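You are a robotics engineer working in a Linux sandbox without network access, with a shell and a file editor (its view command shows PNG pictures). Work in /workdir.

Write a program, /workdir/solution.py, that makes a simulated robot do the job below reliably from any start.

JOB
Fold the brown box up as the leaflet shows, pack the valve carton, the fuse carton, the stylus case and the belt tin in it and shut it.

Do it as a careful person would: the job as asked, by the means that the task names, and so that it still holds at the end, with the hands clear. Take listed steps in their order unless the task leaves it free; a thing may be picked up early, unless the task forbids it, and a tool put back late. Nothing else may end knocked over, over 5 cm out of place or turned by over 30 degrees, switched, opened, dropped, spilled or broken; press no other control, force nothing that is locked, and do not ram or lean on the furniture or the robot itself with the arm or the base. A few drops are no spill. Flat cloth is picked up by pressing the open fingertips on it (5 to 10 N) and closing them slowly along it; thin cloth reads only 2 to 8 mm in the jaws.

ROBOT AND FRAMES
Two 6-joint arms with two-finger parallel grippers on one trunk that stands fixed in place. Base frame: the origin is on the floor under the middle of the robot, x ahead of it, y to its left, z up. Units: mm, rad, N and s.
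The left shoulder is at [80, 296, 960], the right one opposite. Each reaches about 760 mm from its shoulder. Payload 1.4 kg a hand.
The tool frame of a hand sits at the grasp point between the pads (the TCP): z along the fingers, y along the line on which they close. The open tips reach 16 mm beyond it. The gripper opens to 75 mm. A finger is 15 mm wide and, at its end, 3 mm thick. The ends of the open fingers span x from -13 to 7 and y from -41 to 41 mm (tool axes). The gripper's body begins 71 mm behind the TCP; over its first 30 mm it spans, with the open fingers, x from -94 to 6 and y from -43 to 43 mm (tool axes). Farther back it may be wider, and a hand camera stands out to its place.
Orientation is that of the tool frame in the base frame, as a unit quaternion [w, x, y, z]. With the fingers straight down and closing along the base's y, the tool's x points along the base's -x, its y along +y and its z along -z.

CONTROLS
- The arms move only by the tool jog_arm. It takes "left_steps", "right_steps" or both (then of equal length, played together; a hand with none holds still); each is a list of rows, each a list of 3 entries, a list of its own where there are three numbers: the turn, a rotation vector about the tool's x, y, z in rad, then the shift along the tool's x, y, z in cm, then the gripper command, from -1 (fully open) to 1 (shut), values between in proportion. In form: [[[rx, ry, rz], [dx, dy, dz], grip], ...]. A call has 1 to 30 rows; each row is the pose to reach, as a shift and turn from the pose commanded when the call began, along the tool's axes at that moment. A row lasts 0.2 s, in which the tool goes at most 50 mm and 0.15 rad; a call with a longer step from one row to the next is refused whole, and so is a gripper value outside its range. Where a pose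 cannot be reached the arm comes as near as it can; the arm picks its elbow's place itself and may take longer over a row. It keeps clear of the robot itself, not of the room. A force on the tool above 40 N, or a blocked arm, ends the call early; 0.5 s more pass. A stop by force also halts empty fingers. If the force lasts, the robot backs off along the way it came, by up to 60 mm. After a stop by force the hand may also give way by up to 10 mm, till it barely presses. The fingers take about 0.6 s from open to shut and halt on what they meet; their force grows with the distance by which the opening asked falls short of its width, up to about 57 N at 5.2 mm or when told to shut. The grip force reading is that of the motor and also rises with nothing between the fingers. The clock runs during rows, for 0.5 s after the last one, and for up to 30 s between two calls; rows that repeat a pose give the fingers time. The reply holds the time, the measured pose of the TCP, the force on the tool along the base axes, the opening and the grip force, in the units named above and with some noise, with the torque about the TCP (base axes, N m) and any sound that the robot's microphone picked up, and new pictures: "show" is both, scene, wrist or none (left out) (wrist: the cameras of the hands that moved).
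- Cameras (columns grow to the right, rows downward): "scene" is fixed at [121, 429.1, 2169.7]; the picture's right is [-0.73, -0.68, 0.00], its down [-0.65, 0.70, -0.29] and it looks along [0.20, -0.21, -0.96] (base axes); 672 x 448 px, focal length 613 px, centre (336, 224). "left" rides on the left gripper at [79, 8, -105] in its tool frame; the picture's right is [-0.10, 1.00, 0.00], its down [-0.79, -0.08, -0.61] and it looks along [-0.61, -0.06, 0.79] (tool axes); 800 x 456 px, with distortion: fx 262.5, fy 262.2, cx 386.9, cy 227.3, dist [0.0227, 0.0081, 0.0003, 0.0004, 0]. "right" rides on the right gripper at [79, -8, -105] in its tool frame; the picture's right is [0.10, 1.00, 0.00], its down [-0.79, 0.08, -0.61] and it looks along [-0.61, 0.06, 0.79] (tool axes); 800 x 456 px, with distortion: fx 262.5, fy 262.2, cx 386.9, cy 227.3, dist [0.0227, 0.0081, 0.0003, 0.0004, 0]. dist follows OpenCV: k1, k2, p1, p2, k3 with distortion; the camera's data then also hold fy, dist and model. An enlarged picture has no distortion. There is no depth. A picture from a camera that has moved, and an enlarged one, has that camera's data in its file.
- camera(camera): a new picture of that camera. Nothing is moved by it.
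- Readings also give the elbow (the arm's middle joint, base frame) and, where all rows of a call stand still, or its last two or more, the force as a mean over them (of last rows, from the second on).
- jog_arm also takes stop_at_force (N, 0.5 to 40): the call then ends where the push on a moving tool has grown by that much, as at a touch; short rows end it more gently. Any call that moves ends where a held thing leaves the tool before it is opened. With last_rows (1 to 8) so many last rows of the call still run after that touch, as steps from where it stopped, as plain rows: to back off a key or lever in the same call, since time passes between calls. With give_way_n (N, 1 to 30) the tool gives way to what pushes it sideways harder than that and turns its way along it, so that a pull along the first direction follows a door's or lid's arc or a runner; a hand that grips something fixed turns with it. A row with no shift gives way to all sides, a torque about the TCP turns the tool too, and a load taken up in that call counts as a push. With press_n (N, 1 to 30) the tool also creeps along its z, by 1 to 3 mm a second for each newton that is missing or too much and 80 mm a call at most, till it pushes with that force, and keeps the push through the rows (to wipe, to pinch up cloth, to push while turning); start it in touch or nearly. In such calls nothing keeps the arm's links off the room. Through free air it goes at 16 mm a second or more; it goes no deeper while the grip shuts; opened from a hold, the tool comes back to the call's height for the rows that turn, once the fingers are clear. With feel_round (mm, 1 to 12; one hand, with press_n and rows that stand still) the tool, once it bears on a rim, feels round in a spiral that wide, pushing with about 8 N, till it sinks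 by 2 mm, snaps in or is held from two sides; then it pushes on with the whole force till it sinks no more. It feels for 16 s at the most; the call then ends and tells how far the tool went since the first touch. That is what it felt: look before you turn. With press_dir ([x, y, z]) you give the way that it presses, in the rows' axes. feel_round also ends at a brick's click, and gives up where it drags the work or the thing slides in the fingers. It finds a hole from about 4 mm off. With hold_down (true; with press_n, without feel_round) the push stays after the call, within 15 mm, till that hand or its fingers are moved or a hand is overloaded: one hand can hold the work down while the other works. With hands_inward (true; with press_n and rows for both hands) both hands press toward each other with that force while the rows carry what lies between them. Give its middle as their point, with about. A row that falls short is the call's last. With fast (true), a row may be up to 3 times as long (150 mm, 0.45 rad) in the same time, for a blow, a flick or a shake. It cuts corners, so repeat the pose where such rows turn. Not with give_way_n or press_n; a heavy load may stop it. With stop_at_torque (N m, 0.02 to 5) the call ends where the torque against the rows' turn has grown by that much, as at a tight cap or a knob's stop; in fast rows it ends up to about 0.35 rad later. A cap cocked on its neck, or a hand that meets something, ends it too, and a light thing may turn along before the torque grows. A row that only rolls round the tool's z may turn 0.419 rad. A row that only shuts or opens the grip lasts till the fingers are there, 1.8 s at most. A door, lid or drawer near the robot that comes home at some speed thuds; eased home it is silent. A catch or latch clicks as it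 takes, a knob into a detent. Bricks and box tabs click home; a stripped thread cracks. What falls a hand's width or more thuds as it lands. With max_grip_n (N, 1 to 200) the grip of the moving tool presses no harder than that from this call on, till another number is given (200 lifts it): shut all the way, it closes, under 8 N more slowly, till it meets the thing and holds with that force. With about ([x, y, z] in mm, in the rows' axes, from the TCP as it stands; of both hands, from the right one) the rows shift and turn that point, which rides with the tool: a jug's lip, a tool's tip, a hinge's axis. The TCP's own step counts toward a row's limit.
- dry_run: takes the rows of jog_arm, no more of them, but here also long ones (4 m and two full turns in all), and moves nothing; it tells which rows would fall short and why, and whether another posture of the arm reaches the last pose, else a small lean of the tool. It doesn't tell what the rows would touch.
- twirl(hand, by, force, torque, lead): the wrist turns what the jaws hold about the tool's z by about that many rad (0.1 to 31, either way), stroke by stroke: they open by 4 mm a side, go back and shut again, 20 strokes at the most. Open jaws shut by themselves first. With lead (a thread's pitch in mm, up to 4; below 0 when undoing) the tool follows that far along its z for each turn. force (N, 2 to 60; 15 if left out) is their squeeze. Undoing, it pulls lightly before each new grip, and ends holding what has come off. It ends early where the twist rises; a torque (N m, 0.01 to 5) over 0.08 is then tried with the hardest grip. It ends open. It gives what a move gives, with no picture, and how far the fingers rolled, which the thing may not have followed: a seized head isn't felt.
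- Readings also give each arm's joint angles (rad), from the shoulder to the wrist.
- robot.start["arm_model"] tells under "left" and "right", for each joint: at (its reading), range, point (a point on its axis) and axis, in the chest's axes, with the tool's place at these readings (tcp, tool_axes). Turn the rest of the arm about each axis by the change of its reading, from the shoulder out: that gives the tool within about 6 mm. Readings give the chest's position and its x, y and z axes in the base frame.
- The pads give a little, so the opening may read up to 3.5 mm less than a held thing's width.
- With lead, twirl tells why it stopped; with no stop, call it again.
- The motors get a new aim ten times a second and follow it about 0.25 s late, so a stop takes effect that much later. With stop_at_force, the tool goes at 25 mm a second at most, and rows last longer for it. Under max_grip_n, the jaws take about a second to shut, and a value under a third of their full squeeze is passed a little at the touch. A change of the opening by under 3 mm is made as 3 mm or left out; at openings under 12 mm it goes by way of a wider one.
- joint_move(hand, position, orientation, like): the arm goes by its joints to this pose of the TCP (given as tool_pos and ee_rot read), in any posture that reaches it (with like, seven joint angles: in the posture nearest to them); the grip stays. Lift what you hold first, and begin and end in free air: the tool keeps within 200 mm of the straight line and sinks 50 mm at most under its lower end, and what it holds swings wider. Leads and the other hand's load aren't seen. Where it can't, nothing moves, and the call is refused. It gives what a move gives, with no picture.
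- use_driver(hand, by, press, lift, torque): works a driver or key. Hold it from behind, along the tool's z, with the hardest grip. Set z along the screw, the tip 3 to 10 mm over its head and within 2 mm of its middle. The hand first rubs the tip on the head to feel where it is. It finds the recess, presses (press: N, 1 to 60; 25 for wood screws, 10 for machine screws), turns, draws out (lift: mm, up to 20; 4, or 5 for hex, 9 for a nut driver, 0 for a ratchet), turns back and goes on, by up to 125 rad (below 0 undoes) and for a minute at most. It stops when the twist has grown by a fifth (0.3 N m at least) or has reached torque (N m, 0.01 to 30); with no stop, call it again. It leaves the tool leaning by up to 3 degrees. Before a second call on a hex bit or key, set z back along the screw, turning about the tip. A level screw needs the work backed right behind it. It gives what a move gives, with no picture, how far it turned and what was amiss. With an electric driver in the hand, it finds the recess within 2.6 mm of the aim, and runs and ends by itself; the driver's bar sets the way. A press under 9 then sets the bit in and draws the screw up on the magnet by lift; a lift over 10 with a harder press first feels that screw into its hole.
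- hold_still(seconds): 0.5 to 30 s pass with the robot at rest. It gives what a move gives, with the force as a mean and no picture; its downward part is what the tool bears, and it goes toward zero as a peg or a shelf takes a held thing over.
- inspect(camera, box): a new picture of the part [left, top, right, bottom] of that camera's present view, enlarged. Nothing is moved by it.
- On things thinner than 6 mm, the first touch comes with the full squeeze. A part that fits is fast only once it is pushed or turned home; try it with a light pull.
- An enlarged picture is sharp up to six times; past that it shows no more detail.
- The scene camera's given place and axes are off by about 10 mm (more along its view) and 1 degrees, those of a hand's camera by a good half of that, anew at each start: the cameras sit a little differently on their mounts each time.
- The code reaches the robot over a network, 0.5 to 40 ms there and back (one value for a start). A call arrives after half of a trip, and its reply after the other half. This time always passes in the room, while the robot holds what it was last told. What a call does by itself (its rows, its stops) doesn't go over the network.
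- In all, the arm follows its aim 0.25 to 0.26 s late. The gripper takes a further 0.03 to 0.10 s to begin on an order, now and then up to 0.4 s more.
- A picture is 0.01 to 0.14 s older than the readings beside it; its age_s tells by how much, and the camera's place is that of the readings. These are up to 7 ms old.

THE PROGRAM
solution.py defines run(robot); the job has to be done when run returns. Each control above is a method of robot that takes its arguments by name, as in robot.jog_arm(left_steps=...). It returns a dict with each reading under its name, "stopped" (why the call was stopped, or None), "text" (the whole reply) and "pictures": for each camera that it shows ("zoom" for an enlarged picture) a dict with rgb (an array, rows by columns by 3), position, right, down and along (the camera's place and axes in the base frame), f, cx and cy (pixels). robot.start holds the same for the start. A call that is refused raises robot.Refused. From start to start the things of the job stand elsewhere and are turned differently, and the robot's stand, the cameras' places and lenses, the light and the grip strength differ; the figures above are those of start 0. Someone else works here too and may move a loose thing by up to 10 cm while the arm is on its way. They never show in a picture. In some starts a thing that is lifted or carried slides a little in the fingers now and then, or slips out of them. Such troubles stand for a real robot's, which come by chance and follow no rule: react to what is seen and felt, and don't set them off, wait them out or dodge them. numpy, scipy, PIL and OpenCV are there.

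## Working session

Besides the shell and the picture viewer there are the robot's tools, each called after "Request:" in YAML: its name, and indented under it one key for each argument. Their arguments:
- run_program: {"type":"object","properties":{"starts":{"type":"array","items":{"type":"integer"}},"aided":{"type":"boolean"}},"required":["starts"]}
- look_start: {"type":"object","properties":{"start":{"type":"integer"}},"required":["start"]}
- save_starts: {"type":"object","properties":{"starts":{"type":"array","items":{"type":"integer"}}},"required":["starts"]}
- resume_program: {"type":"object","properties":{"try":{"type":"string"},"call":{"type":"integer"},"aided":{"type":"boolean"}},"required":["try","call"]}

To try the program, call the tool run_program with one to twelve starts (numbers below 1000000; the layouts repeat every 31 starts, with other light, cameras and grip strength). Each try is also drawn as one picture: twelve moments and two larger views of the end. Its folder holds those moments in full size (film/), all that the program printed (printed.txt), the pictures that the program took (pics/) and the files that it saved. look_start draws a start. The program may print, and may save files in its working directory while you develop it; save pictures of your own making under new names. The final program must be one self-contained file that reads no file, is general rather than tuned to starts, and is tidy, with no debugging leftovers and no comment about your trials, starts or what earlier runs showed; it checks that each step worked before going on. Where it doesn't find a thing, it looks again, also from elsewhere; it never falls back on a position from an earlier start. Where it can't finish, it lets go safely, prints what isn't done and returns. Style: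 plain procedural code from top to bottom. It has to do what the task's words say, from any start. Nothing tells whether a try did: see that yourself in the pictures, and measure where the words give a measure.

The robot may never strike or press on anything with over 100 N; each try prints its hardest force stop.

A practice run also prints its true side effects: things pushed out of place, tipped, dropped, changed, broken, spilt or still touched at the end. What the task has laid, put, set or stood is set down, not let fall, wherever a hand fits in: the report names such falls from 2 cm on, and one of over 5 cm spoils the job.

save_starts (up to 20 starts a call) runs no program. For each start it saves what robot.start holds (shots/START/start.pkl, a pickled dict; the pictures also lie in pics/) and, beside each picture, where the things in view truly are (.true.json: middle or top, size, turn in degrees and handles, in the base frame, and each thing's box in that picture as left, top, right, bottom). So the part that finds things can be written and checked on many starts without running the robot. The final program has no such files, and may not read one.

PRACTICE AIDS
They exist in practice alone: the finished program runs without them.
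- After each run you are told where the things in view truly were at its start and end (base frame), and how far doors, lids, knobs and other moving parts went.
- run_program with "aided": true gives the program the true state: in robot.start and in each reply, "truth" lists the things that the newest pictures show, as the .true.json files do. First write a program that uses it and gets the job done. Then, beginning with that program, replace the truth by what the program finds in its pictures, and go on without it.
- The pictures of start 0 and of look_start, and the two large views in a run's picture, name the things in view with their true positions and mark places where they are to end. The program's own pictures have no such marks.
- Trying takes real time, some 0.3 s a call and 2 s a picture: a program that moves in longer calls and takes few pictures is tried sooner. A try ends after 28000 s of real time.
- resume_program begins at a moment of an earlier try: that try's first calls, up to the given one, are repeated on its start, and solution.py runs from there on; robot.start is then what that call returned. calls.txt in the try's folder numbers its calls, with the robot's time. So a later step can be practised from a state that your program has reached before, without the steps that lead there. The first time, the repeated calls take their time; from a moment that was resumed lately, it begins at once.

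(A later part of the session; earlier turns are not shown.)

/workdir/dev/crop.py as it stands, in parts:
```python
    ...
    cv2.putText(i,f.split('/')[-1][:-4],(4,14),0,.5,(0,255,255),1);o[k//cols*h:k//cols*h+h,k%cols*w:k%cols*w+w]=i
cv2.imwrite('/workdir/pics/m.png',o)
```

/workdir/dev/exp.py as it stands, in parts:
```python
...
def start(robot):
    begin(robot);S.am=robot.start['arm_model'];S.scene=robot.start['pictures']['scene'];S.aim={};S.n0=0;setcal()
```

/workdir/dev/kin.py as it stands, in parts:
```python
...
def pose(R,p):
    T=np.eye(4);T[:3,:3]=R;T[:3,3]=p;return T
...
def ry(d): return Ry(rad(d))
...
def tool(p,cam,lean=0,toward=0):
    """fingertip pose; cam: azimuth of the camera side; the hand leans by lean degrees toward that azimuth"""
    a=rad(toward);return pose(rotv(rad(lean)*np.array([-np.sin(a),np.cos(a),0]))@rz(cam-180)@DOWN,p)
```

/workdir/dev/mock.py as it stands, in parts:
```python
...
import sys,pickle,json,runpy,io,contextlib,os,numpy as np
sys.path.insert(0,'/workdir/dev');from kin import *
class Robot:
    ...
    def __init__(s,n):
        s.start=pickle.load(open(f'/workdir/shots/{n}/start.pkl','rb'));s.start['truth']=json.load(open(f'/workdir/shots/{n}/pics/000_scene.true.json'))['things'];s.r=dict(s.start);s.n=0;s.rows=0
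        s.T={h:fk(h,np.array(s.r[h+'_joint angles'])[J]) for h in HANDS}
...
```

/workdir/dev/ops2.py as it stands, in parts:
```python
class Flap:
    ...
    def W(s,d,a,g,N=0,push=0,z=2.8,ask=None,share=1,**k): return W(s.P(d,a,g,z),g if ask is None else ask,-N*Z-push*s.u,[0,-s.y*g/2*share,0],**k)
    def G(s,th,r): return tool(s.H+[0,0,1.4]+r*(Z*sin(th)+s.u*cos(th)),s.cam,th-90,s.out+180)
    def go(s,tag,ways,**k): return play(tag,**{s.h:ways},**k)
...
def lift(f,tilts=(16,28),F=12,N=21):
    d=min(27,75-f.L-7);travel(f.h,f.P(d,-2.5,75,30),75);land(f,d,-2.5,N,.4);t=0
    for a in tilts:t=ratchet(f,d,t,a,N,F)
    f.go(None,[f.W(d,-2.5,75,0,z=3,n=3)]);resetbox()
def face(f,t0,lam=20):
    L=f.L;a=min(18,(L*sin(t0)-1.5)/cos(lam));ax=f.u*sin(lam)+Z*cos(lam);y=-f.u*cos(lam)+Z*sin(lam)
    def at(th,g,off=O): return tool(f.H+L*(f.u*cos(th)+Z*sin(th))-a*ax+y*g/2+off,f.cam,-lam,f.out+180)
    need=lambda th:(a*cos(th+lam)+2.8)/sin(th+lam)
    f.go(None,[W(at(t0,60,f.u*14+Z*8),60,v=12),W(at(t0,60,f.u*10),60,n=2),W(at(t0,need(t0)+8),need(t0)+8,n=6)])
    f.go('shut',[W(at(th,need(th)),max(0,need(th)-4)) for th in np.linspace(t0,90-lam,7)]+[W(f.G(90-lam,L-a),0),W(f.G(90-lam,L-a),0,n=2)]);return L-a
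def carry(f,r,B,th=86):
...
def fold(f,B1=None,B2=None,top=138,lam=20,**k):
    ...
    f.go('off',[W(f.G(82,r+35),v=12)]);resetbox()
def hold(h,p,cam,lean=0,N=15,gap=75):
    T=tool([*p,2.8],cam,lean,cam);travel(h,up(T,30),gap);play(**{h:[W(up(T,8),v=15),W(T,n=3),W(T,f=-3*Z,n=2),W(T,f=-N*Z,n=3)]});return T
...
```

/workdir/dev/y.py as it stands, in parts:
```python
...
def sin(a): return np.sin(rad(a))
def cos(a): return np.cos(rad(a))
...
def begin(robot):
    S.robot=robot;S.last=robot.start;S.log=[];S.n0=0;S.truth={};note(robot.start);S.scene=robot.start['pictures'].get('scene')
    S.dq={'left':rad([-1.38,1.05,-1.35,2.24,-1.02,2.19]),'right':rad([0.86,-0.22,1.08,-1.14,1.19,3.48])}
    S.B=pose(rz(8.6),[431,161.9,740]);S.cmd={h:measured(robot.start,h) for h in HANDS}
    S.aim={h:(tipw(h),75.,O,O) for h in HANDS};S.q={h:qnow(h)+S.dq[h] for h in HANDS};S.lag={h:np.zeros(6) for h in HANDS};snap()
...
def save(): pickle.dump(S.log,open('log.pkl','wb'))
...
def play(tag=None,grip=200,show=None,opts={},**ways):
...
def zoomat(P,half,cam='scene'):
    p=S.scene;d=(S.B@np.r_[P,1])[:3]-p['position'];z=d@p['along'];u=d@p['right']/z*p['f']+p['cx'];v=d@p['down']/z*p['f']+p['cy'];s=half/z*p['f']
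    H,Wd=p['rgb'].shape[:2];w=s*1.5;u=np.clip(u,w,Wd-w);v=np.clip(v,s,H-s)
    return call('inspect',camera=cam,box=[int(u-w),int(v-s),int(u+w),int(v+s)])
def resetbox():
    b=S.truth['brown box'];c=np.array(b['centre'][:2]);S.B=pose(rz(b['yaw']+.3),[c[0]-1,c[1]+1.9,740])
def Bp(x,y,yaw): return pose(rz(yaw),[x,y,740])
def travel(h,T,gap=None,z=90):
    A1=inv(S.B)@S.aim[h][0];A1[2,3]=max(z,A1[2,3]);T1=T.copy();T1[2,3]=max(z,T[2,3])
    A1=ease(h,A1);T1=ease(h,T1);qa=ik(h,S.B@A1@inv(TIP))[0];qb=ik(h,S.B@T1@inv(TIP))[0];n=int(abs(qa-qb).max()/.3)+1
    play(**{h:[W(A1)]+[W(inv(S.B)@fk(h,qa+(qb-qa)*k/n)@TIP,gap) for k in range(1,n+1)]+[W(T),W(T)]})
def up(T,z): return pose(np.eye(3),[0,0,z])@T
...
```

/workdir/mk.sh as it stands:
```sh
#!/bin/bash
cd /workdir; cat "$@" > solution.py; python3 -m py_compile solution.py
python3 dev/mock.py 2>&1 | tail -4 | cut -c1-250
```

Request:
run_program:
  starts: [2]
  aided: true

```text
start 2: the program crashed; ended at 156 s after 67 calls; force stops 1, the hardest at 40 N; side effects: spares box inner is still touched; picture: runs/025_start2/film.png
truly, at the start (base frame, mm): brown box middle [432.0, 160.0, 741.0], turned 8.0 degrees; valve carton middle [302.0, -117.0, 762.0], turned -84.0 degrees; brown box inside top [432.0, 162.0, 743.0], turned 8.0 degrees; fuse carton middle [371.0, -142.0, 762.0], turned -99.0 degrees; stylus case middle [442.0, -107.0, 760.0], turned -78.0 degrees; belt tin middle [516.0, -137.0, 759.0], turned -90.0 degrees; brown box left side middle [313.0, 143.0, 741.0], turned to 0.0 degrees (shut 90.0, open 0.0); brown box left front ear middle [327.0, 49.0, 741.0], turned to -0.0 degrees (shut 90.0, open 0.0); brown box left back ear middle [300.0, 235.0, 741.0], turned to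 0.0 degrees (shut 90.0, open 0.0); brown box front wall middle [446.0, 68.0, 741.0], turned to -0.0 degrees (shut 90.0, open 0.0); brown box wall top middle [449.0, 40.0, 741.0], turned to -0.0 degrees (shut 90.0, open 0.0); brown box back wall middle [419.0, 252.0, 741.0], turned to -0.0 degrees (shut 90.0, open 0.0); brown box inner wall middle [453.0, 14.0, 741.0], turned to -0.0 degrees (shut 90.0, open 0.0); brown box left lid wing middle [298.0, 327.0, 741.0], turned to 0.0 degrees (shut 90.0, open 0.0); putty tin middle [520.0, -375.0, 757.0], turned -100.0 degrees; brown box lid middle [407.0, 339.0, 741.0], turned to -0.0 degrees (shut 90.0, open 0.0)
truly, at the end (base frame, mm): brown box middle [360.0, 155.0, 742.0], turned -8.0 degrees; valve carton middle [302.0, -117.0, 762.0], turned -84.0 degrees; brown box inside top [361.0, 157.0, 743.0], turned -8.0 degrees; fuse carton middle [371.0, -142.0, 762.0], turned -99.0 degrees; stylus case middle [442.0, -107.0, 760.0], turned -78.0 degrees; belt tin middle [516.0, -137.0, 759.0], turned -90.0 degrees; brown box wall top middle [343.0, 36.0, 741.0], turned to -0.2 degrees (shut 90.0, open 0.0); brown box inner wall middle [339.0, 9.0, 741.0], turned to 0.3 degrees (shut 90.0, open 0.0); brown box front wall middle [347.0, 63.0, 741.0], turned to -0.0 degrees (shut 90.0, open 0.0); brown box left back ear middle [272.0, 262.0, 765.0], turned to -1.2 degrees (shut 90.0, open 0.0); brown box right front ear middle [429.0, 72.0, 775.0], turned to 76.7 degrees (shut 90.0, open 0.0); brown box left front ear middle [246.0, 76.0, 765.0], turned to 1.6 degrees (shut 90.0, open 0.0); brown box left lid wing middle [278.0, 353.0, 742.0], turned to 0.1 degrees (shut 90.0, open 0.0); brown box left side middle [259.0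, 170.0, 765.0], turned to 75.9 degrees (shut 90.0, open 0.0); order board middle [416.0, -127.0, 745.0], turned -90.0 degrees; brown box right side middle [465.0, 140.0, 764.0], turned to 67.2 degrees (shut 90.0, open 0.0)
truly, parts that move: brown box left side turns from 90 (shut) to 0 (open) degrees: 0 at the start, 0 to 136.3 on the way, 75.9 at the end; brown box left front ear turns from 90 (shut) to 0 (open) degrees: -0 at the start, -2 to 2.3 on the way, 1.6 at the end; brown box left back ear turns from 90 (shut) to 0 (open) degrees: 0 at the start, -2 to 0.2 on the way, -1.2 at the end; brown box front wall turns from 90 (shut) to 0 (open) degrees: -0 at the start, -0.4 to 0.5 on the way, -0 at the end; brown box wall top turns from 90 (shut) to 0 (open) degrees: -0 at the start, -0.2 to 0.9 on the way, -0.2 at the end; brown box back wall turns from 90 (shut) to 0 (open) degrees: -0 at the start, -0.6 to 0.6 on the way, -0.1 at the end; brown box inner wall turns from 90 (shut) to 0 (open) degrees: -0 at the start, -0 to 1.2 on the way, 0.3 at the end; brown box left lid wing turns from 90 (shut) to 0 (open) degrees: 0 at the start, 0 to 0.1 on the way, 0.1 at the end
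 LS76
#26 close L d[-0.8 -1.3 -5. ] F[ 5 -1 18] g63.6/12 
  stopped: stopped in row 6 (left hand): the force on the tool passed its limit at 40 N (the readings are from after the stop); the commanded pose is now the measured one
#27 tilt th35 L d[0. 0. 0.] F[1 0 0] g55.9/0  RS12
#28 back L d[ 5.9 -5.1 -4.4] F[ 6 -2 20] g74.4/0  box355,157,741,y7,t0
#29 close L d[-2.7 -4.  -5.9] F[ 9 -3 19] g54.8/14 
#30 tilt th75 L d[-2.2 -8.5 -6.4] F[ 5 -1 16] g43.3/15  RS54 box347,157,741,y7,t0
#31 back L d[ 0.1 -6.3 -5.3] F[-1  1 21] g74.4/0  RS23 box341,157,741,y6,t0
#34 shut L d[-13.3  -0.   -3.8] F[-2  1  1] g2.2/37  RS76 box328,160,742,y5,t0
#35 fold L d[-8.5 -1.5  0.9] F[-1  0  3] g2.2/35  RS136 box331,161,741,y6,t0
#37 fold L d[-7.7 -1.9  1.2] F[ 0 -1  4] g2.2/36  RF-2 RB-2 box333,162,742,y6,t0
#39 fold L d[-7.7 -1.8  1.6] F[-1 -1  3] g2.2/36 
#41 carry L d[-16.3   5.1  -3. ] F[-8  6  2] g2.2/36  RS82 box360,155,742,y-8,t0
#43 off L d[-9.  -2.1 -7.1] F[-3  1 -1] g30.3/0  RS76
#48 ear R d[ -9.3 -10.5   4.7] F[3 4 0] g0.0/35  LS123 LF1
#50 ear R d[-8.  -1.8  4.8] F[-2 -3  2] g0.0/35 
#52 ear R d[-7.5 -1.7  4. ] F[-2 -3  2] g0.0/35 
#54 off R d[-5.8  2.7  0.7] F[-1 -1 -2] g0.0/35  LS76
#57 ear R d[-0.6 -7.1 -2.4] F[-2 -2  1] g0.0/35  RS66 RF136
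#59 ear R d[-3.  -4.5 -2.3] F[-2 -3  0] g0.0/34 
#61 ear R d[-2.6 -4.4 -1.8] F[-2 -3  2] g0.0/34 
#63 off R d[ 0.4 -1.4 -0. ] F[ 0  0 -2] g0.0/35  RS67 RF77
   left hand out of reach, approached as far as the arm can row 20 (row 20: the arm would meet the robot's body; short by 26.0 mm and 0.017 rad)
Traceback (most recent call last):
  File "solution.py", line 222, in run
    ear('left',-1,1,180);ear('left',1,1,180)
    ~~~^^^^^^^^^^^^^^^^^
  File "solution.py", line 190, in ear
    travel(h,up(at(0,12),45),0);play(**{h:[W(at(0,12),v=15)]})
    ~~~~~~^^^^^^^^^^^^^^^^^^^^^
  File "solution.py", line 128, in travel
    play(**{h:[W(A1)]+[W(inv(S.B)@fk(h,qa+(qb-qa)*k/n)@TIP,gap) for k in range(1,n+1)]+[W(T),W(T)]})
    ~~~~^^^^^^^^^^^^^^^^^^^^^^^^^^^^^^^^^^^^^^^^^^^^^^^^^^^^^^^^^^^^^^^^^^^^^^^^^^^^^^^^^^^^^^^^^^^^
  File "solution.py", line 98, in play
    if any('out of reach' in kk for kk in r):raise RuntimeError('short')
                                             ^^^^^^^^^^^^^^^^^^^^^^^^^^^
RuntimeError: short
```

```bash
cd /workdir; grep -v 'File\|^    \|back L\|close L' runs/025*/printed.txt | head -50
```

```text
#5 tilt th26 L d[-2.1  3.6 -2.2] F[-4  0 16] g63.6/8  LS27
#8 tilt th53 L d[-4.3  5.2 -3.3] F[-1 -2 13] g54.4/2  LS47 box434,160,741,y8,t0
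#12 shut L d[ 2.5 -0.1  2.6] F[ 1 -1 -1] g4.8/9  LS59 box445,161,744,y9,t1
#13 carry L d[ 4.7 -1.9  1.2] F[ 5 -3 -2] g4.4/9  LS76 box373,157,742,y12,t0
#14 fold L d[1.7 1.  1.9] F[-1  1  2] g4.1/7  LS131 box370,155,741,y12,t0
#16 fold L d[0.4 0.4 1.5] F[-2  1  1] g2.2/50  LS136 box366,153,743,y12,t1
#18 fold L d[0.3 0.1 1.6] F[-2  1  1] g2.2/50  LF-2 LB-2
#20 carry L d[-0.1  1.4  1.6] F[ 1 -3 -1] g2.2/50  LS86 box357,158,742,y7,t0
#22 off L d[-0.  -0.6  1.8] F[ 0  1 -2] g30.3/0  LS76
  stopped: stopped in row 6 (left hand): the force on the tool passed its limit at 40 N (the readings are from after the stop); the commanded pose is now the measured one
#27 tilt th35 L d[0. 0. 0.] F[1 0 0] g55.9/0  RS12
#30 tilt th75 L d[-2.2 -8.5 -6.4] F[ 5 -1 16] g43.3/15  RS54 box347,157,741,y7,t0
#34 shut L d[-13.3  -0.   -3.8] F[-2  1  1] g2.2/37  RS76 box328,160,742,y5,t0
#35 fold L d[-8.5 -1.5  0.9] F[-1  0  3] g2.2/35  RS136 box331,161,741,y6,t0
#37 fold L d[-7.7 -1.9  1.2] F[ 0 -1  4] g2.2/36  RF-2 RB-2 box333,162,742,y6,t0
#39 fold L d[-7.7 -1.8  1.6] F[-1 -1  3] g2.2/36 
#41 carry L d[-16.3   5.1  -3. ] F[-8  6  2] g2.2/36  RS82 box360,155,742,y-8,t0
#43 off L d[-9.  -2.1 -7.1] F[-3  1 -1] g30.3/0  RS76
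#48 ear R d[ -9.3 -10.5   4.7] F[3 4 0] g0.0/35  LS123 LF1
#50 ear R d[-8.  -1.8  4.8] F[-2 -3  2] g0.0/35 
#52 ear R d[-7.5 -1.7  4. ] F[-2 -3  2] g0.0/35 
#54 off R d[-5.8  2.7  0.7] F[-1 -1 -2] g0.0/35  LS76
#57 ear R d[-0.6 -7.1 -2.4] F[-2 -2  1] g0.0/35  RS66 RF136
#59 ear R d[-3.  -4.5 -2.3] F[-2 -3  0] g0.0/34 
#61 ear R d[-2.6 -4.4 -1.8] F[-2 -3  2] g0.0/34 
#63 off R d[ 0.4 -1.4 -0. ] F[ 0  0 -2] g0.0/35  RS67 RF77
   left hand out of reach, approached as far as the arm can row 20 (row 20: the arm would meet the robot's body; short by 26.0 mm and 0.017 rad)
Traceback (most recent call last):
RuntimeError: short
```

```bash
cd /workdir
cat > dev/rect.py <<'EOF'
import sys,pickle,json,numpy as np,cv2
from scipy.optimize import least_squares
sys.path.insert(0,'/workdir/dev');from kin import *
def rect(n,s=2.2):
    p=pickle.load(open(f'/workdir/shots/{n}/start.pkl','rb'))['pictures']['scene']
    y,x=np.meshgrid(np.arange(700,-420,-s),np.arange(900,100,-s));d=np.stack([x,y,x*0+742],-1)-p['position'];z=d@p['along']
    o=cv2.remap(p['rgb'],(d@p['right']/z*p['f']+p['cx']).astype('f4'),(d@p['down']/z*p['f']+p['cy']).astype('f4'),cv2.INTER_LINEAR)[...,::-1].copy()
    P=lambda X,Y:(int((700-Y)/s),int((900-X)/s))
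    for c,col in (((60,300),(255,255,0)),((60,-300),(255,0,255))):
        for r in (500,600): cv2.circle(o,P(*c),int(r/s),col,1)
    cv2.putText(o,str(n),(5,20),0,.7,(0,255,255),2);return o
L=[rect(int(a)) for a in sys.argv[1:]];cv2.imwrite('/workdir/pics/m.png',np.vstack([np.hstack(L[i:i+3]) for i in range(0,len(L),3)]))
EOF
python3 dev/rect.py 0 1 4 6 12 14 19 26 28
```

```text
(no output)
```

View /workdir/pics/m.png

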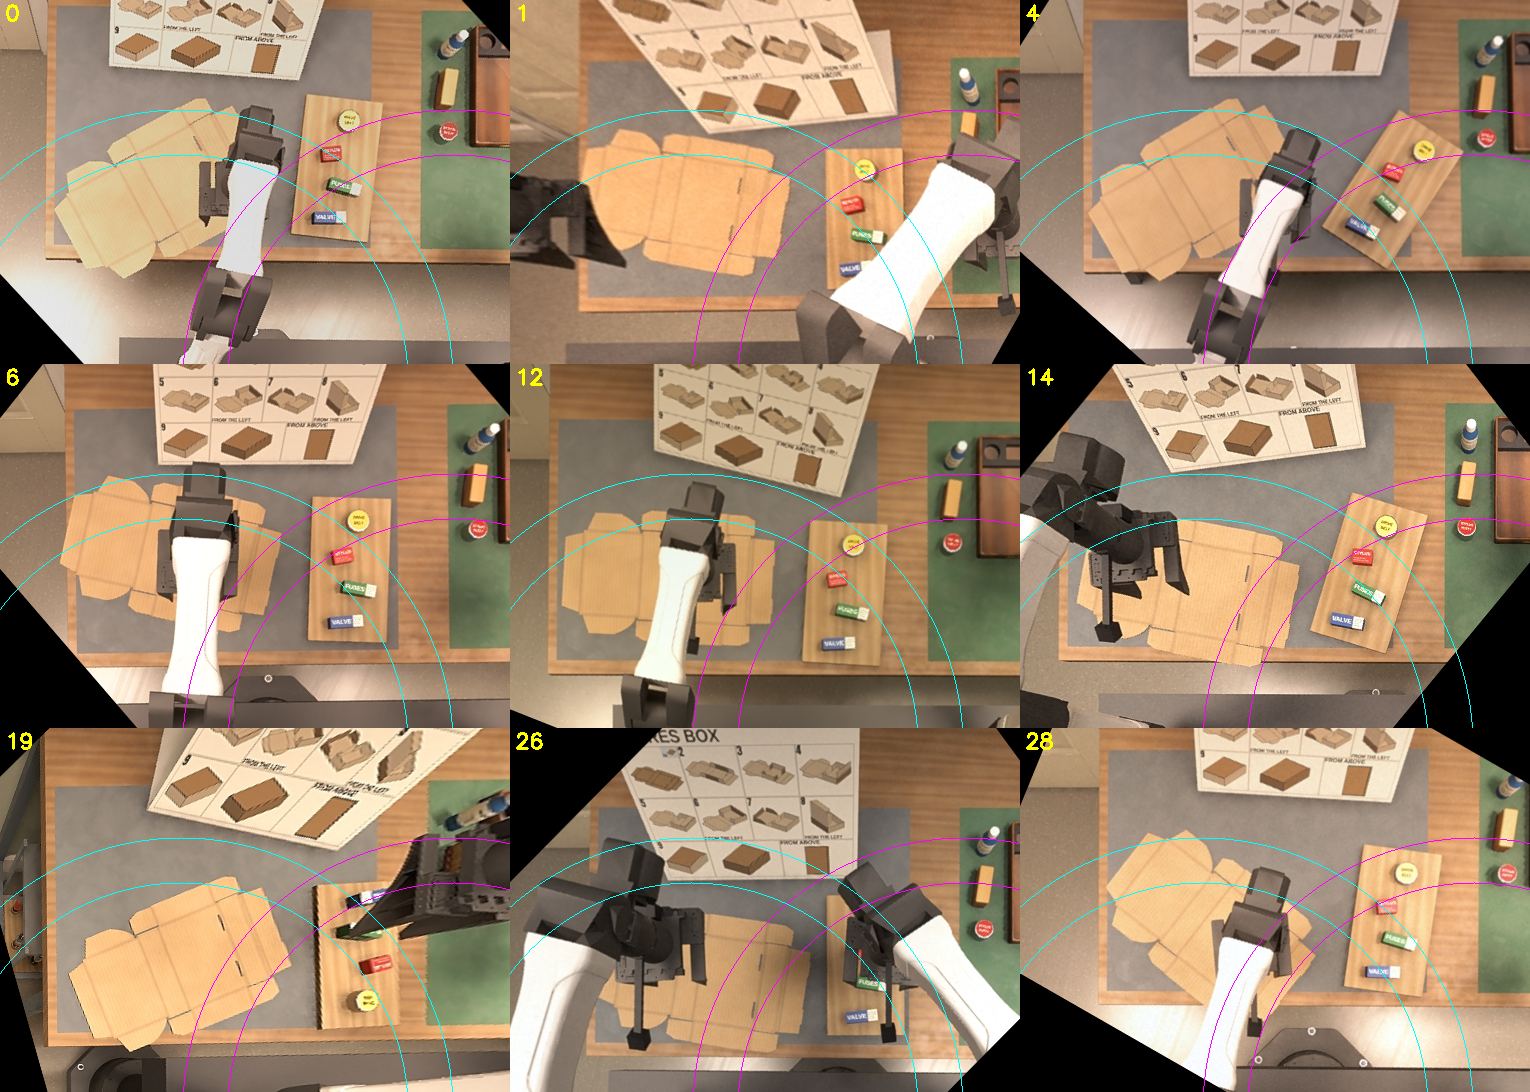

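```bash
cd /workdir
python3 - <<'EOF'
s=open('/workdir/dev/ops2.py').read()
s=s.replace("[W(at(th,need(th)),max(0,need(th)-4)) for th in np.linspace(t0,90-lam,7)]+[W(f.G(90-lam,L-a),0),","[W(at(th,need(th)),need(th)-3 if need(th)>11 else 0) for th in np.linspace(t0,90-lam,7)]+[W(f.G(90-lam,L-a),0),")
s=s[:s.index('def hold(')]+'''def hold(h,p,cam,lean=0,toward=None,N=15,gap=0):
    T=tool([*p,3.5],cam,lean,cam if toward is None else toward);travel(h,up(T,30),gap);play('hold',**{h:[W(up(T,8),v=15),W(T,n=3),W(T,f=-3*Z,n=2),W(T,f=-N*Z,n=3)]});return T
def unhold(h,T): play(**{h:[W(T,n=3),W(up(T,70))]})
def ear(h,sx,sy,side=84,top=140,times=3):
    u=np.array([sx*cos(side),0,sin(side)]);w=np.array([-sx*sin(side),0,cos(side)]);e0=np.array([0,sy,0.]);H=np.array([96.5*sx,65.8*sy,1.4]);rho=32 if sx<0 else 42
    def at(psi):
        e=e0*cos(psi)+w*sin(psi);x=e*sx;return pose(np.c_[x,np.cross(-u,x),-u],H+u*23+e*rho)
    travel(h,up(at(0),45),36);play('grip',**{h:[W(at(0),v=15),W(at(0)),W(at(0),0),W(at(0),0,n=3)]})
    for c in range(times):
        play('ear',**{h:[W(at(p)) for p in np.arange(6 if c==0 else 86,top+1,6)]+[W(at(top))]})
        play(**{h:[W(at(p)) for p in np.arange(top,79,-6)]})
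    play('off',**{h:[W(at(80),30),W(at(80),30,n=2),W(up(at(80),45),v=15)]})
def roll(h='right',beta=15,x=0,show=None):
    def T(y,z,lam,g):
        R=tool(O,180,lam,-90)[:3,:3]@ry(-beta);j=R[:,1]*np.sign(R[1,1]);return pose(R,np.array([x,y,z])-j*g/2)
    arc=lambda r,a:(-69-r*cos(a)-2*sin(a),1.4+r*sin(a)-2*cos(a))
    travel(h,T(-185,25,50,0),0)
    play('under',**{h:[W(T(-182,7,50,0),v=8),W(T(-160,7,50,0),v=5)]})
    play('wall',**{h:[W(T(*arc(r,a),lam,0)) for r,a,lam in zip(np.interp(np.arange(14),[0,4,8,13],[88,72,72,84]),np.linspace(10,92,14),np.linspace(50,25,14))]})
    top=lambda s,a:(-66+s*sin(a)-2*cos(a),50+s*cos(a)+2*sin(a))
    play('top',**{h:[W(T(*top(34,a),lam,g),g,f=np.array([0,5*max(0,cos(a)),-6*sin(a)])) for a,lam,g in zip(np.linspace(10,90,9),np.linspace(25,15,9),np.linspace(10,60,9))]})
    if show:zoomat([0,-60,20],100)
    play('down',**{h:[W(T(*top(s,a),lam,g),g,f=np.array([0,0,-8.])) for s,a,lam,g in zip(np.linspace(33,28,5),np.linspace(100,140,5),np.linspace(12,0,5),np.linspace(58,34,5))]})
    if show:zoomat([0,-60,20],100)
    play('squeeze',**{h:[W(T(-70.4+g,z,0,g),g if g>12 else 0,f=np.array([0,0,-4.])) for g,z in ((24,26),(18,24),(13,22),(10,20),(10,20),(10,20),(10,20))]})
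    play('open',**{h:[W(T(-53,20,0,25),25,n=3),W(T(-53,75,0,25),v=15)]})
'''
open('/workdir/dev/ops2.py','w').write(s)
EOF
cat > dev/e11.py <<'EOF'
def run(robot):
    begin(robot)
    try:
        fold(Flap('LS',[-96.5,0],180,48,90),Bp(358,160,12),Bp(350,160,5),N=20)
        fold(Flap("RS",[96.5,0],0,48,90),None,Bp(388,165,-17),lam=14,tilts=(20,36),N=18)
        T=hold('right',(75,-155),180,45,-90)
        ear('left',-1,-1);travel('left',tool([0,60,90],180))
        unhold('right',T);resetbox()
        T=hold('right',(-70,-155),180,45,-90)
        ear('left',1,-1);ear('left',1,1);ear('left',-1,1)
        unhold('right',T);travel('right',tool([-60,-330,120],180));resetbox();zoomat([0,0,0],130)
        f=Flap('IW',[15,-118],-90,50,0+180);lift(f,(20,32),F=14,N=21);f.go('off',[f.W(20,0,75,z=60)])
        T=hold('left',(40,15),180,38,90,N=20)
        roll(show=1);unhold('left',T);zoomat([0,0,0],130)
    finally: save()
EOF
./mk.sh dev/kin.py dev/y.py dev/ops2.py dev/e11.py;python3 dev/mock.py 2>&1 | grep 'line' | cut -c1-100
```

```text
mock ok 108 calls 1033 rows
```

```bash
cd /workdir && cat mk.sh && wc -l dev/*.py && cat dev/kin.py dev/y.py
```

```text
#!/bin/bash
cd /workdir; cat "$@" > solution.py; python3 -m py_compile solution.py
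python3 dev/mock.py 2>&1 | tail -4 | cut -c1-250
   82 dev/base.py
   21 dev/cal1.py
   25 dev/cal2.py
    3 dev/cal_s2.py
    8 dev/crop.py
   16 dev/e1.py
   16 dev/e10.py
   15 dev/e11.py
   11 dev/e2.py
   19 dev/e3.py
   21 dev/e4.py
    7 dev/e5.py
   32 dev/e6.py
    9 dev/e7.py
    8 dev/e8.py
   13 dev/e9.py
   38 dev/exp.py
   37 dev/flap.py
   57 dev/flatfit.py
   17 dev/grip_shape.py
   41 dev/kin.py
   34 dev/kin0.py
   23 dev/mock.py
    8 dev/mont.py
   71 dev/ops.py
   70 dev/ops2.py
   17 dev/reach.py
   12 dev/rect.py
    4 dev/res.py
    4 dev/resume.py
   20 dev/stiff.py
   82 dev/x.py
   94 dev/y.py
  935 total
import numpy as np, pickle, time, cv2
from scipy.spatial.transform import Rotation as Rot
np.set_printoptions(precision=1,suppress=True,linewidth=200)
HANDS=('left','right');SIDE={'left':1,'right':-1}
def pose(R,p):
    T=np.eye(4);T[:3,:3]=R;T[:3,3]=p;return T
def inv(T): return pose(T[:3,:3].T,-T[:3,:3].T@T[:3,3])
def ap(T,P): return np.asarray(P,float)@T[:3,:3].T+T[:3,3]
def rotv(v): return cv2.Rodrigues(np.asarray(v,float))[0]
def logr(R): return Rot.from_matrix(R).as_rotvec()
def Rx(a): c,s=np.cos(a),np.sin(a);return np.array([[1,0,0],[0,c,-s],[0,s,c]])
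def Ry(a): c,s=np.cos(a),np.sin(a);return np.array([[c,0,s],[0,1,0],[-s,0,c]])
def Rz(a): c,s=np.cos(a),np.sin(a);return np.array([[c,-s,0],[s,c,0],[0,0,1]])
rad=np.radians;deg=np.degrees
def rz(d): return Rz(rad(d))
def ry(d): return Ry(rad(d))
def rx(d): return Rx(rad(d))
DOWN=np.diag([-1.,1,-1]);J=[0,1,3,4,5,6]
LO=np.array([-2.583,-1.536,.035,-1.536,.035,-2.059]);HI=np.array([3.019,2.059,3.054,1.536,3.107,2.059])
UP,FORE,BEND,LINK,HAND=263.9,252.2,.240,74.6,np.array([43.9,0,166.0])
TIP=pose(np.eye(3),[0,0,16])
def chain(h,q):
    s=SIDE[h];A=Rz(-s*q[0]);P0=np.array([60,300*s,960.4]);P1=P0+20*A[:,0]
    P2=P1+UP*(A@Ry(q[1]))[:,2];P3=P2+FORE*(A@Ry(q[1]+q[2]-BEND))[:,2]
    B=A@Ry(q[1]+q[2]+q[3]);P4=P3+LINK*B[:,2];R=B@Rx(-s*(q[4]-np.pi/2))@Rz(-s*q[5])
    return pose(R,P4+R@HAND),np.array([P0,P1,P2,P3,P4,P4]),np.array([[0,0,-s],A[:,1],A[:,1],A[:,1],-s*B[:,0],-s*R[:,2]])
def fk(h,q): return chain(h,q)[0]
def jac(h,q,p):
    _,pt,ax=chain(h,q);return np.r_[np.cross(ax,p-pt).T,ax.T]
def ik(h,T):
    """joint angles and the margin (rad) to the nearest limit; negative: out of reach"""
    s=SIDE[h];R=T[:3,:3];W=T[:3,3]-R@HAND-[60,300*s,960.4];az=np.arctan2(W[1],W[0]);A=Rz(az);z=A.T@R[:,2]
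    pitch=np.arctan2(z[0],z[2])%(2*np.pi);tilt=-np.arcsin(np.clip(z[1],-1,1));X=(A@Ry(pitch)@Rx(tilt)).T@R[:,0]
    r=np.hypot(W[0],W[1])-20-LINK*np.sin(pitch);u=W[2]-LINK*np.cos(pitch)
    c=(r*r+u*u-UP**2-FORE**2)/(2*UP*FORE);e=np.arccos(np.clip(c,-1,1))
    q1=np.arctan2(r,u)-np.arctan2(FORE*np.sin(e),UP+FORE*np.cos(e));q2=e+BEND
    q=np.array([-s*az,q1,q2,pitch-q1-q2,np.pi/2-s*tilt,-s*np.arctan2(X[1],X[0])])
    return q,min((q-LO).min(),(HI-q).min(),(1-c)*2-.06)
def tool(p,cam,lean=0,toward=0):
    """fingertip pose; cam: azimuth of the camera side; the hand leans by lean degrees toward that azimuth"""
    a=rad(toward);return pose(rotv(rad(lean)*np.array([-np.sin(a),np.cos(a),0]))@rz(cam-180)@DOWN,p)
class S: pass
KP=np.array([80,80,80,18,11,11.]);FRIC=rad([.15,.42,.42,.42,.3,.22]);Z=np.array([0,0,1.]);O=np.zeros(3)
def azv(a): return np.array([np.cos(rad(a)),np.sin(rad(a)),0])
def sin(a): return np.sin(rad(a))
def cos(a): return np.cos(rad(a))
def measured(r,h):
    w,x,y,z=r[h+'_ee_rot'];return pose(Rot.from_quat([x,y,z,w]).as_matrix(),r[h+'_tool_pos'])
def qnow(h): return np.array(S.last[h+'_joint angles'])[J]
def tipw(h): return fk(h,qnow(h)+S.dq[h])@TIP
def tipnow(h): return inv(S.B)@tipw(h)
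def begin(robot):
    S.robot=robot;S.last=robot.start;S.log=[];S.n0=0;S.truth={};note(robot.start);S.scene=robot.start['pictures'].get('scene')
    S.dq={'left':rad([-1.38,1.05,-1.35,2.24,-1.02,2.19]),'right':rad([0.86,-0.22,1.08,-1.14,1.19,3.48])}
    S.B=pose(rz(8.6),[431,161.9,740]);S.cmd={h:measured(robot.start,h) for h in HANDS}
    S.aim={h:(tipw(h),75.,O,O) for h in HANDS};S.q={h:qnow(h)+S.dq[h] for h in HANDS};S.lag={h:np.zeros(6) for h in HANDS};snap()
KEEP=('B','cmd','aim','q','lag','scene','truth')
def snap(): S.log.append(pickle.loads(pickle.dumps({k:getattr(S,k) for k in KEEP}|{'r':S.last})))
def save(): pickle.dump(S.log,open('log.pkl','wb'))
def note(r):
    for t in r.get('truth',[]): S.truth[t['name']]=t
def call(name,**k):
    r=getattr(S.robot,name)(**k);note(r)
    if 'left_tool_pos' in r:S.last=r
    if r.get('stopped'):print('  stopped:',r['stopped'])
    for kk in r:
        if 'out of reach' in kk or 'sound' in kk or 'heard' in kk: print('  ',kk,r[kk])
    snap();return r
def between(A,B,s): return pose(A[:3,:3]@rotv(s*logr(A[:3,:3].T@B[:3,:3])),A[:3,3]+s*(B[:3,3]-A[:3,3]))
def nsteps(A,B,v,w=.12): return max(1,int(np.ceil(max(np.linalg.norm(B[:3,3]-A[:3,3])/v,np.linalg.norm(logr(A[:3,:3].T@B[:3,:3]))/w))))
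def W(T,gap=None,f=O,at=O,n=1,v=30):
    """waypoint in the box frame; f: force on the work, at: where it acts (tool axes, from the tips' middle)"""
    return S.B@T,gap,S.B[:3,:3]@f,np.asarray(at,float),n,v
def command(h,T,f,at):
    q,e=ik(h,T@inv(TIP))
    if e<-.03:raise RuntimeError(f'ik short {h} {e:.2f} {T[:3,3]} {deg(q)}')
    S.lag[h]=np.clip(S.lag[h]+(q-S.q[h])*FRIC/rad(.15),-FRIC,FRIC);S.q[h]=q
    return fk(h,q-S.dq[h]+S.lag[h]+jac(h,q,ap(T,at))[:3].T@f/1000/KP)
def rowsof(h,ways):
    rows=[];C=S.cmd[h]
    for T,g,f,at,n,v in ways:
        T0,g0,f0,at0=S.aim[h];g=g0 if g is None else g;n=max(n,nsteps(T0,T,v))
        for s in np.arange(1,n+1)/n:
            D=command(h,between(T0,T,s),f0+s*(f-f0),at0+s*(at-at0));m=nsteps(C,D,45,.14)
            rows+=[(between(C,D,(k+1)/m),g0+s*(g-g0)) for k in range(m)];C=D
        S.aim[h]=(T,g,f,at)
    return rows
def play(tag=None,grip=200,show=None,opts={},**ways):
    rows={h:rowsof(h,w) for h,w in ways.items()};n=max(len(r) for r in rows.values())
    for h in rows: rows[h]+=rows[h][-1:]*(n-len(rows[h]))
    for a in range(0,n,30):
        k=dict(opts,max_grip_n=grip)
        for h in rows:
            I=inv(S.cmd[h]);k[h+'_steps']=[[logr((I@T)[:3,:3]).tolist(),((I@T)[:3,3]/10).tolist(),float(np.clip(1-2*g/75,-1,1))] for T,g in rows[h][a:a+30]]
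            S.cmd[h]=rows[h][a:a+30][-1][0]
        if show and a+30>=n:k['show']=show
        r=call('jog_arm',**k)
        if any('out of reach' in kk for kk in r):raise RuntimeError('short')
        if r['stopped']:
            for h in rows:S.cmd[h]=measured(r,h);S.aim[h]=(tipw(h),S.aim[h][1],O,O)
            S.log.pop();snap();break
    if tag is not None:
        print(f"#{len(S.log)-1+S.n0}",tag,' '.join(f"{h[0].upper()} d{S.B[:3,:3].T@(tipw(h)-S.aim[h][0])[:3,3]} F{np.round(S.B[:3,:3].T@r[h+'_contact_force']).astype(int)} g{r[h+'_finger_gap']}/{r[h+'_gripper_force']:.0f}" for h in rows),state())
    return r
SH={'left side':'LS','right side':'RS','left front ear':'LF','left back ear':'LB','right front ear':'RF','right back ear':'RB','front wall':'FW','wall top':'WT','inner wall':'IW','back wall':'BW','lid':'LID','left lid wing':'LW','right lid wing':'RW','lid flap':'FL'}
def ang(k):
    n=[a for a,b in SH.items() if b==k][0];v=S.truth.get('brown box '+n);return v['now'] if v else 0
SEEN={}
def state():
    T={t['name']:t for t in S.last.get('truth',[])};seen=SEEN;s=''
    for k,v in SH.items():
        if 'brown box '+k in T and abs(T['brown box '+k]['now']-seen.get(v,0))>1.5:seen[v]=T['brown box '+k]['now'];s+=f" {v}{seen[v]:.0f}"
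    b=T.get('brown box')
    if b:
        c=np.r_[b['centre'],b['yaw'],b['tilt']]
        if abs(c-seen.get('box',0)).max()>1.5:seen['box']=c;s+=f" box{c[0]:.0f},{c[1]:.0f},{c[2]:.0f},y{c[3]:.0f},t{c[4]:.0f}"
    return s
def zoomat(P,half,cam='scene'):
    p=S.scene;d=(S.B@np.r_[P,1])[:3]-p['position'];z=d@p['along'];u=d@p['right']/z*p['f']+p['cx'];v=d@p['down']/z*p['f']+p['cy'];s=half/z*p['f']
    H,Wd=p['rgb'].shape[:2];w=s*1.5;u=np.clip(u,w,Wd-w);v=np.clip(v,s,H-s)
    return call('inspect',camera=cam,box=[int(u-w),int(v-s),int(u+w),int(v+s)])
def resetbox():
    b=S.truth['brown box'];c=np.array(b['centre'][:2]);S.B=pose(rz(b['yaw']+.3),[c[0]-1,c[1]+1.9,740])
def Bp(x,y,yaw): return pose(rz(yaw),[x,y,740])
def travel(h,T,gap=None,z=90):
    A1=inv(S.B)@S.aim[h][0];A1[2,3]=max(z,A1[2,3]);T1=T.copy();T1[2,3]=max(z,T[2,3])
    A1=ease(h,A1);T1=ease(h,T1);qa=ik(h,S.B@A1@inv(TIP))[0];qb=ik(h,S.B@T1@inv(TIP))[0];n=int(abs(qa-qb).max()/.3)+1
    play(**{h:[W(A1)]+[W(inv(S.B)@fk(h,qa+(qb-qa)*k/n)@TIP,gap) for k in range(1,n+1)]+[W(T),W(T)]})
def up(T,z): return pose(np.eye(3),[0,0,z])@T
def ease(h,T):
    Tw=S.B@T;t=np.cross(Z,Tw[:3,3]-[60,300*SIDE[h],0]);t/=np.linalg.norm(t)
    for a in (0,-5,5,-10,10,-15,15,-20,20,-30,30,-40,-50):
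        U=pose(rotv(t*rad(a))@Tw[:3,:3],Tw[:3,3])
        if ik(h,U@inv(TIP))[1]>.05:return inv(S.B)@U
    return T
```

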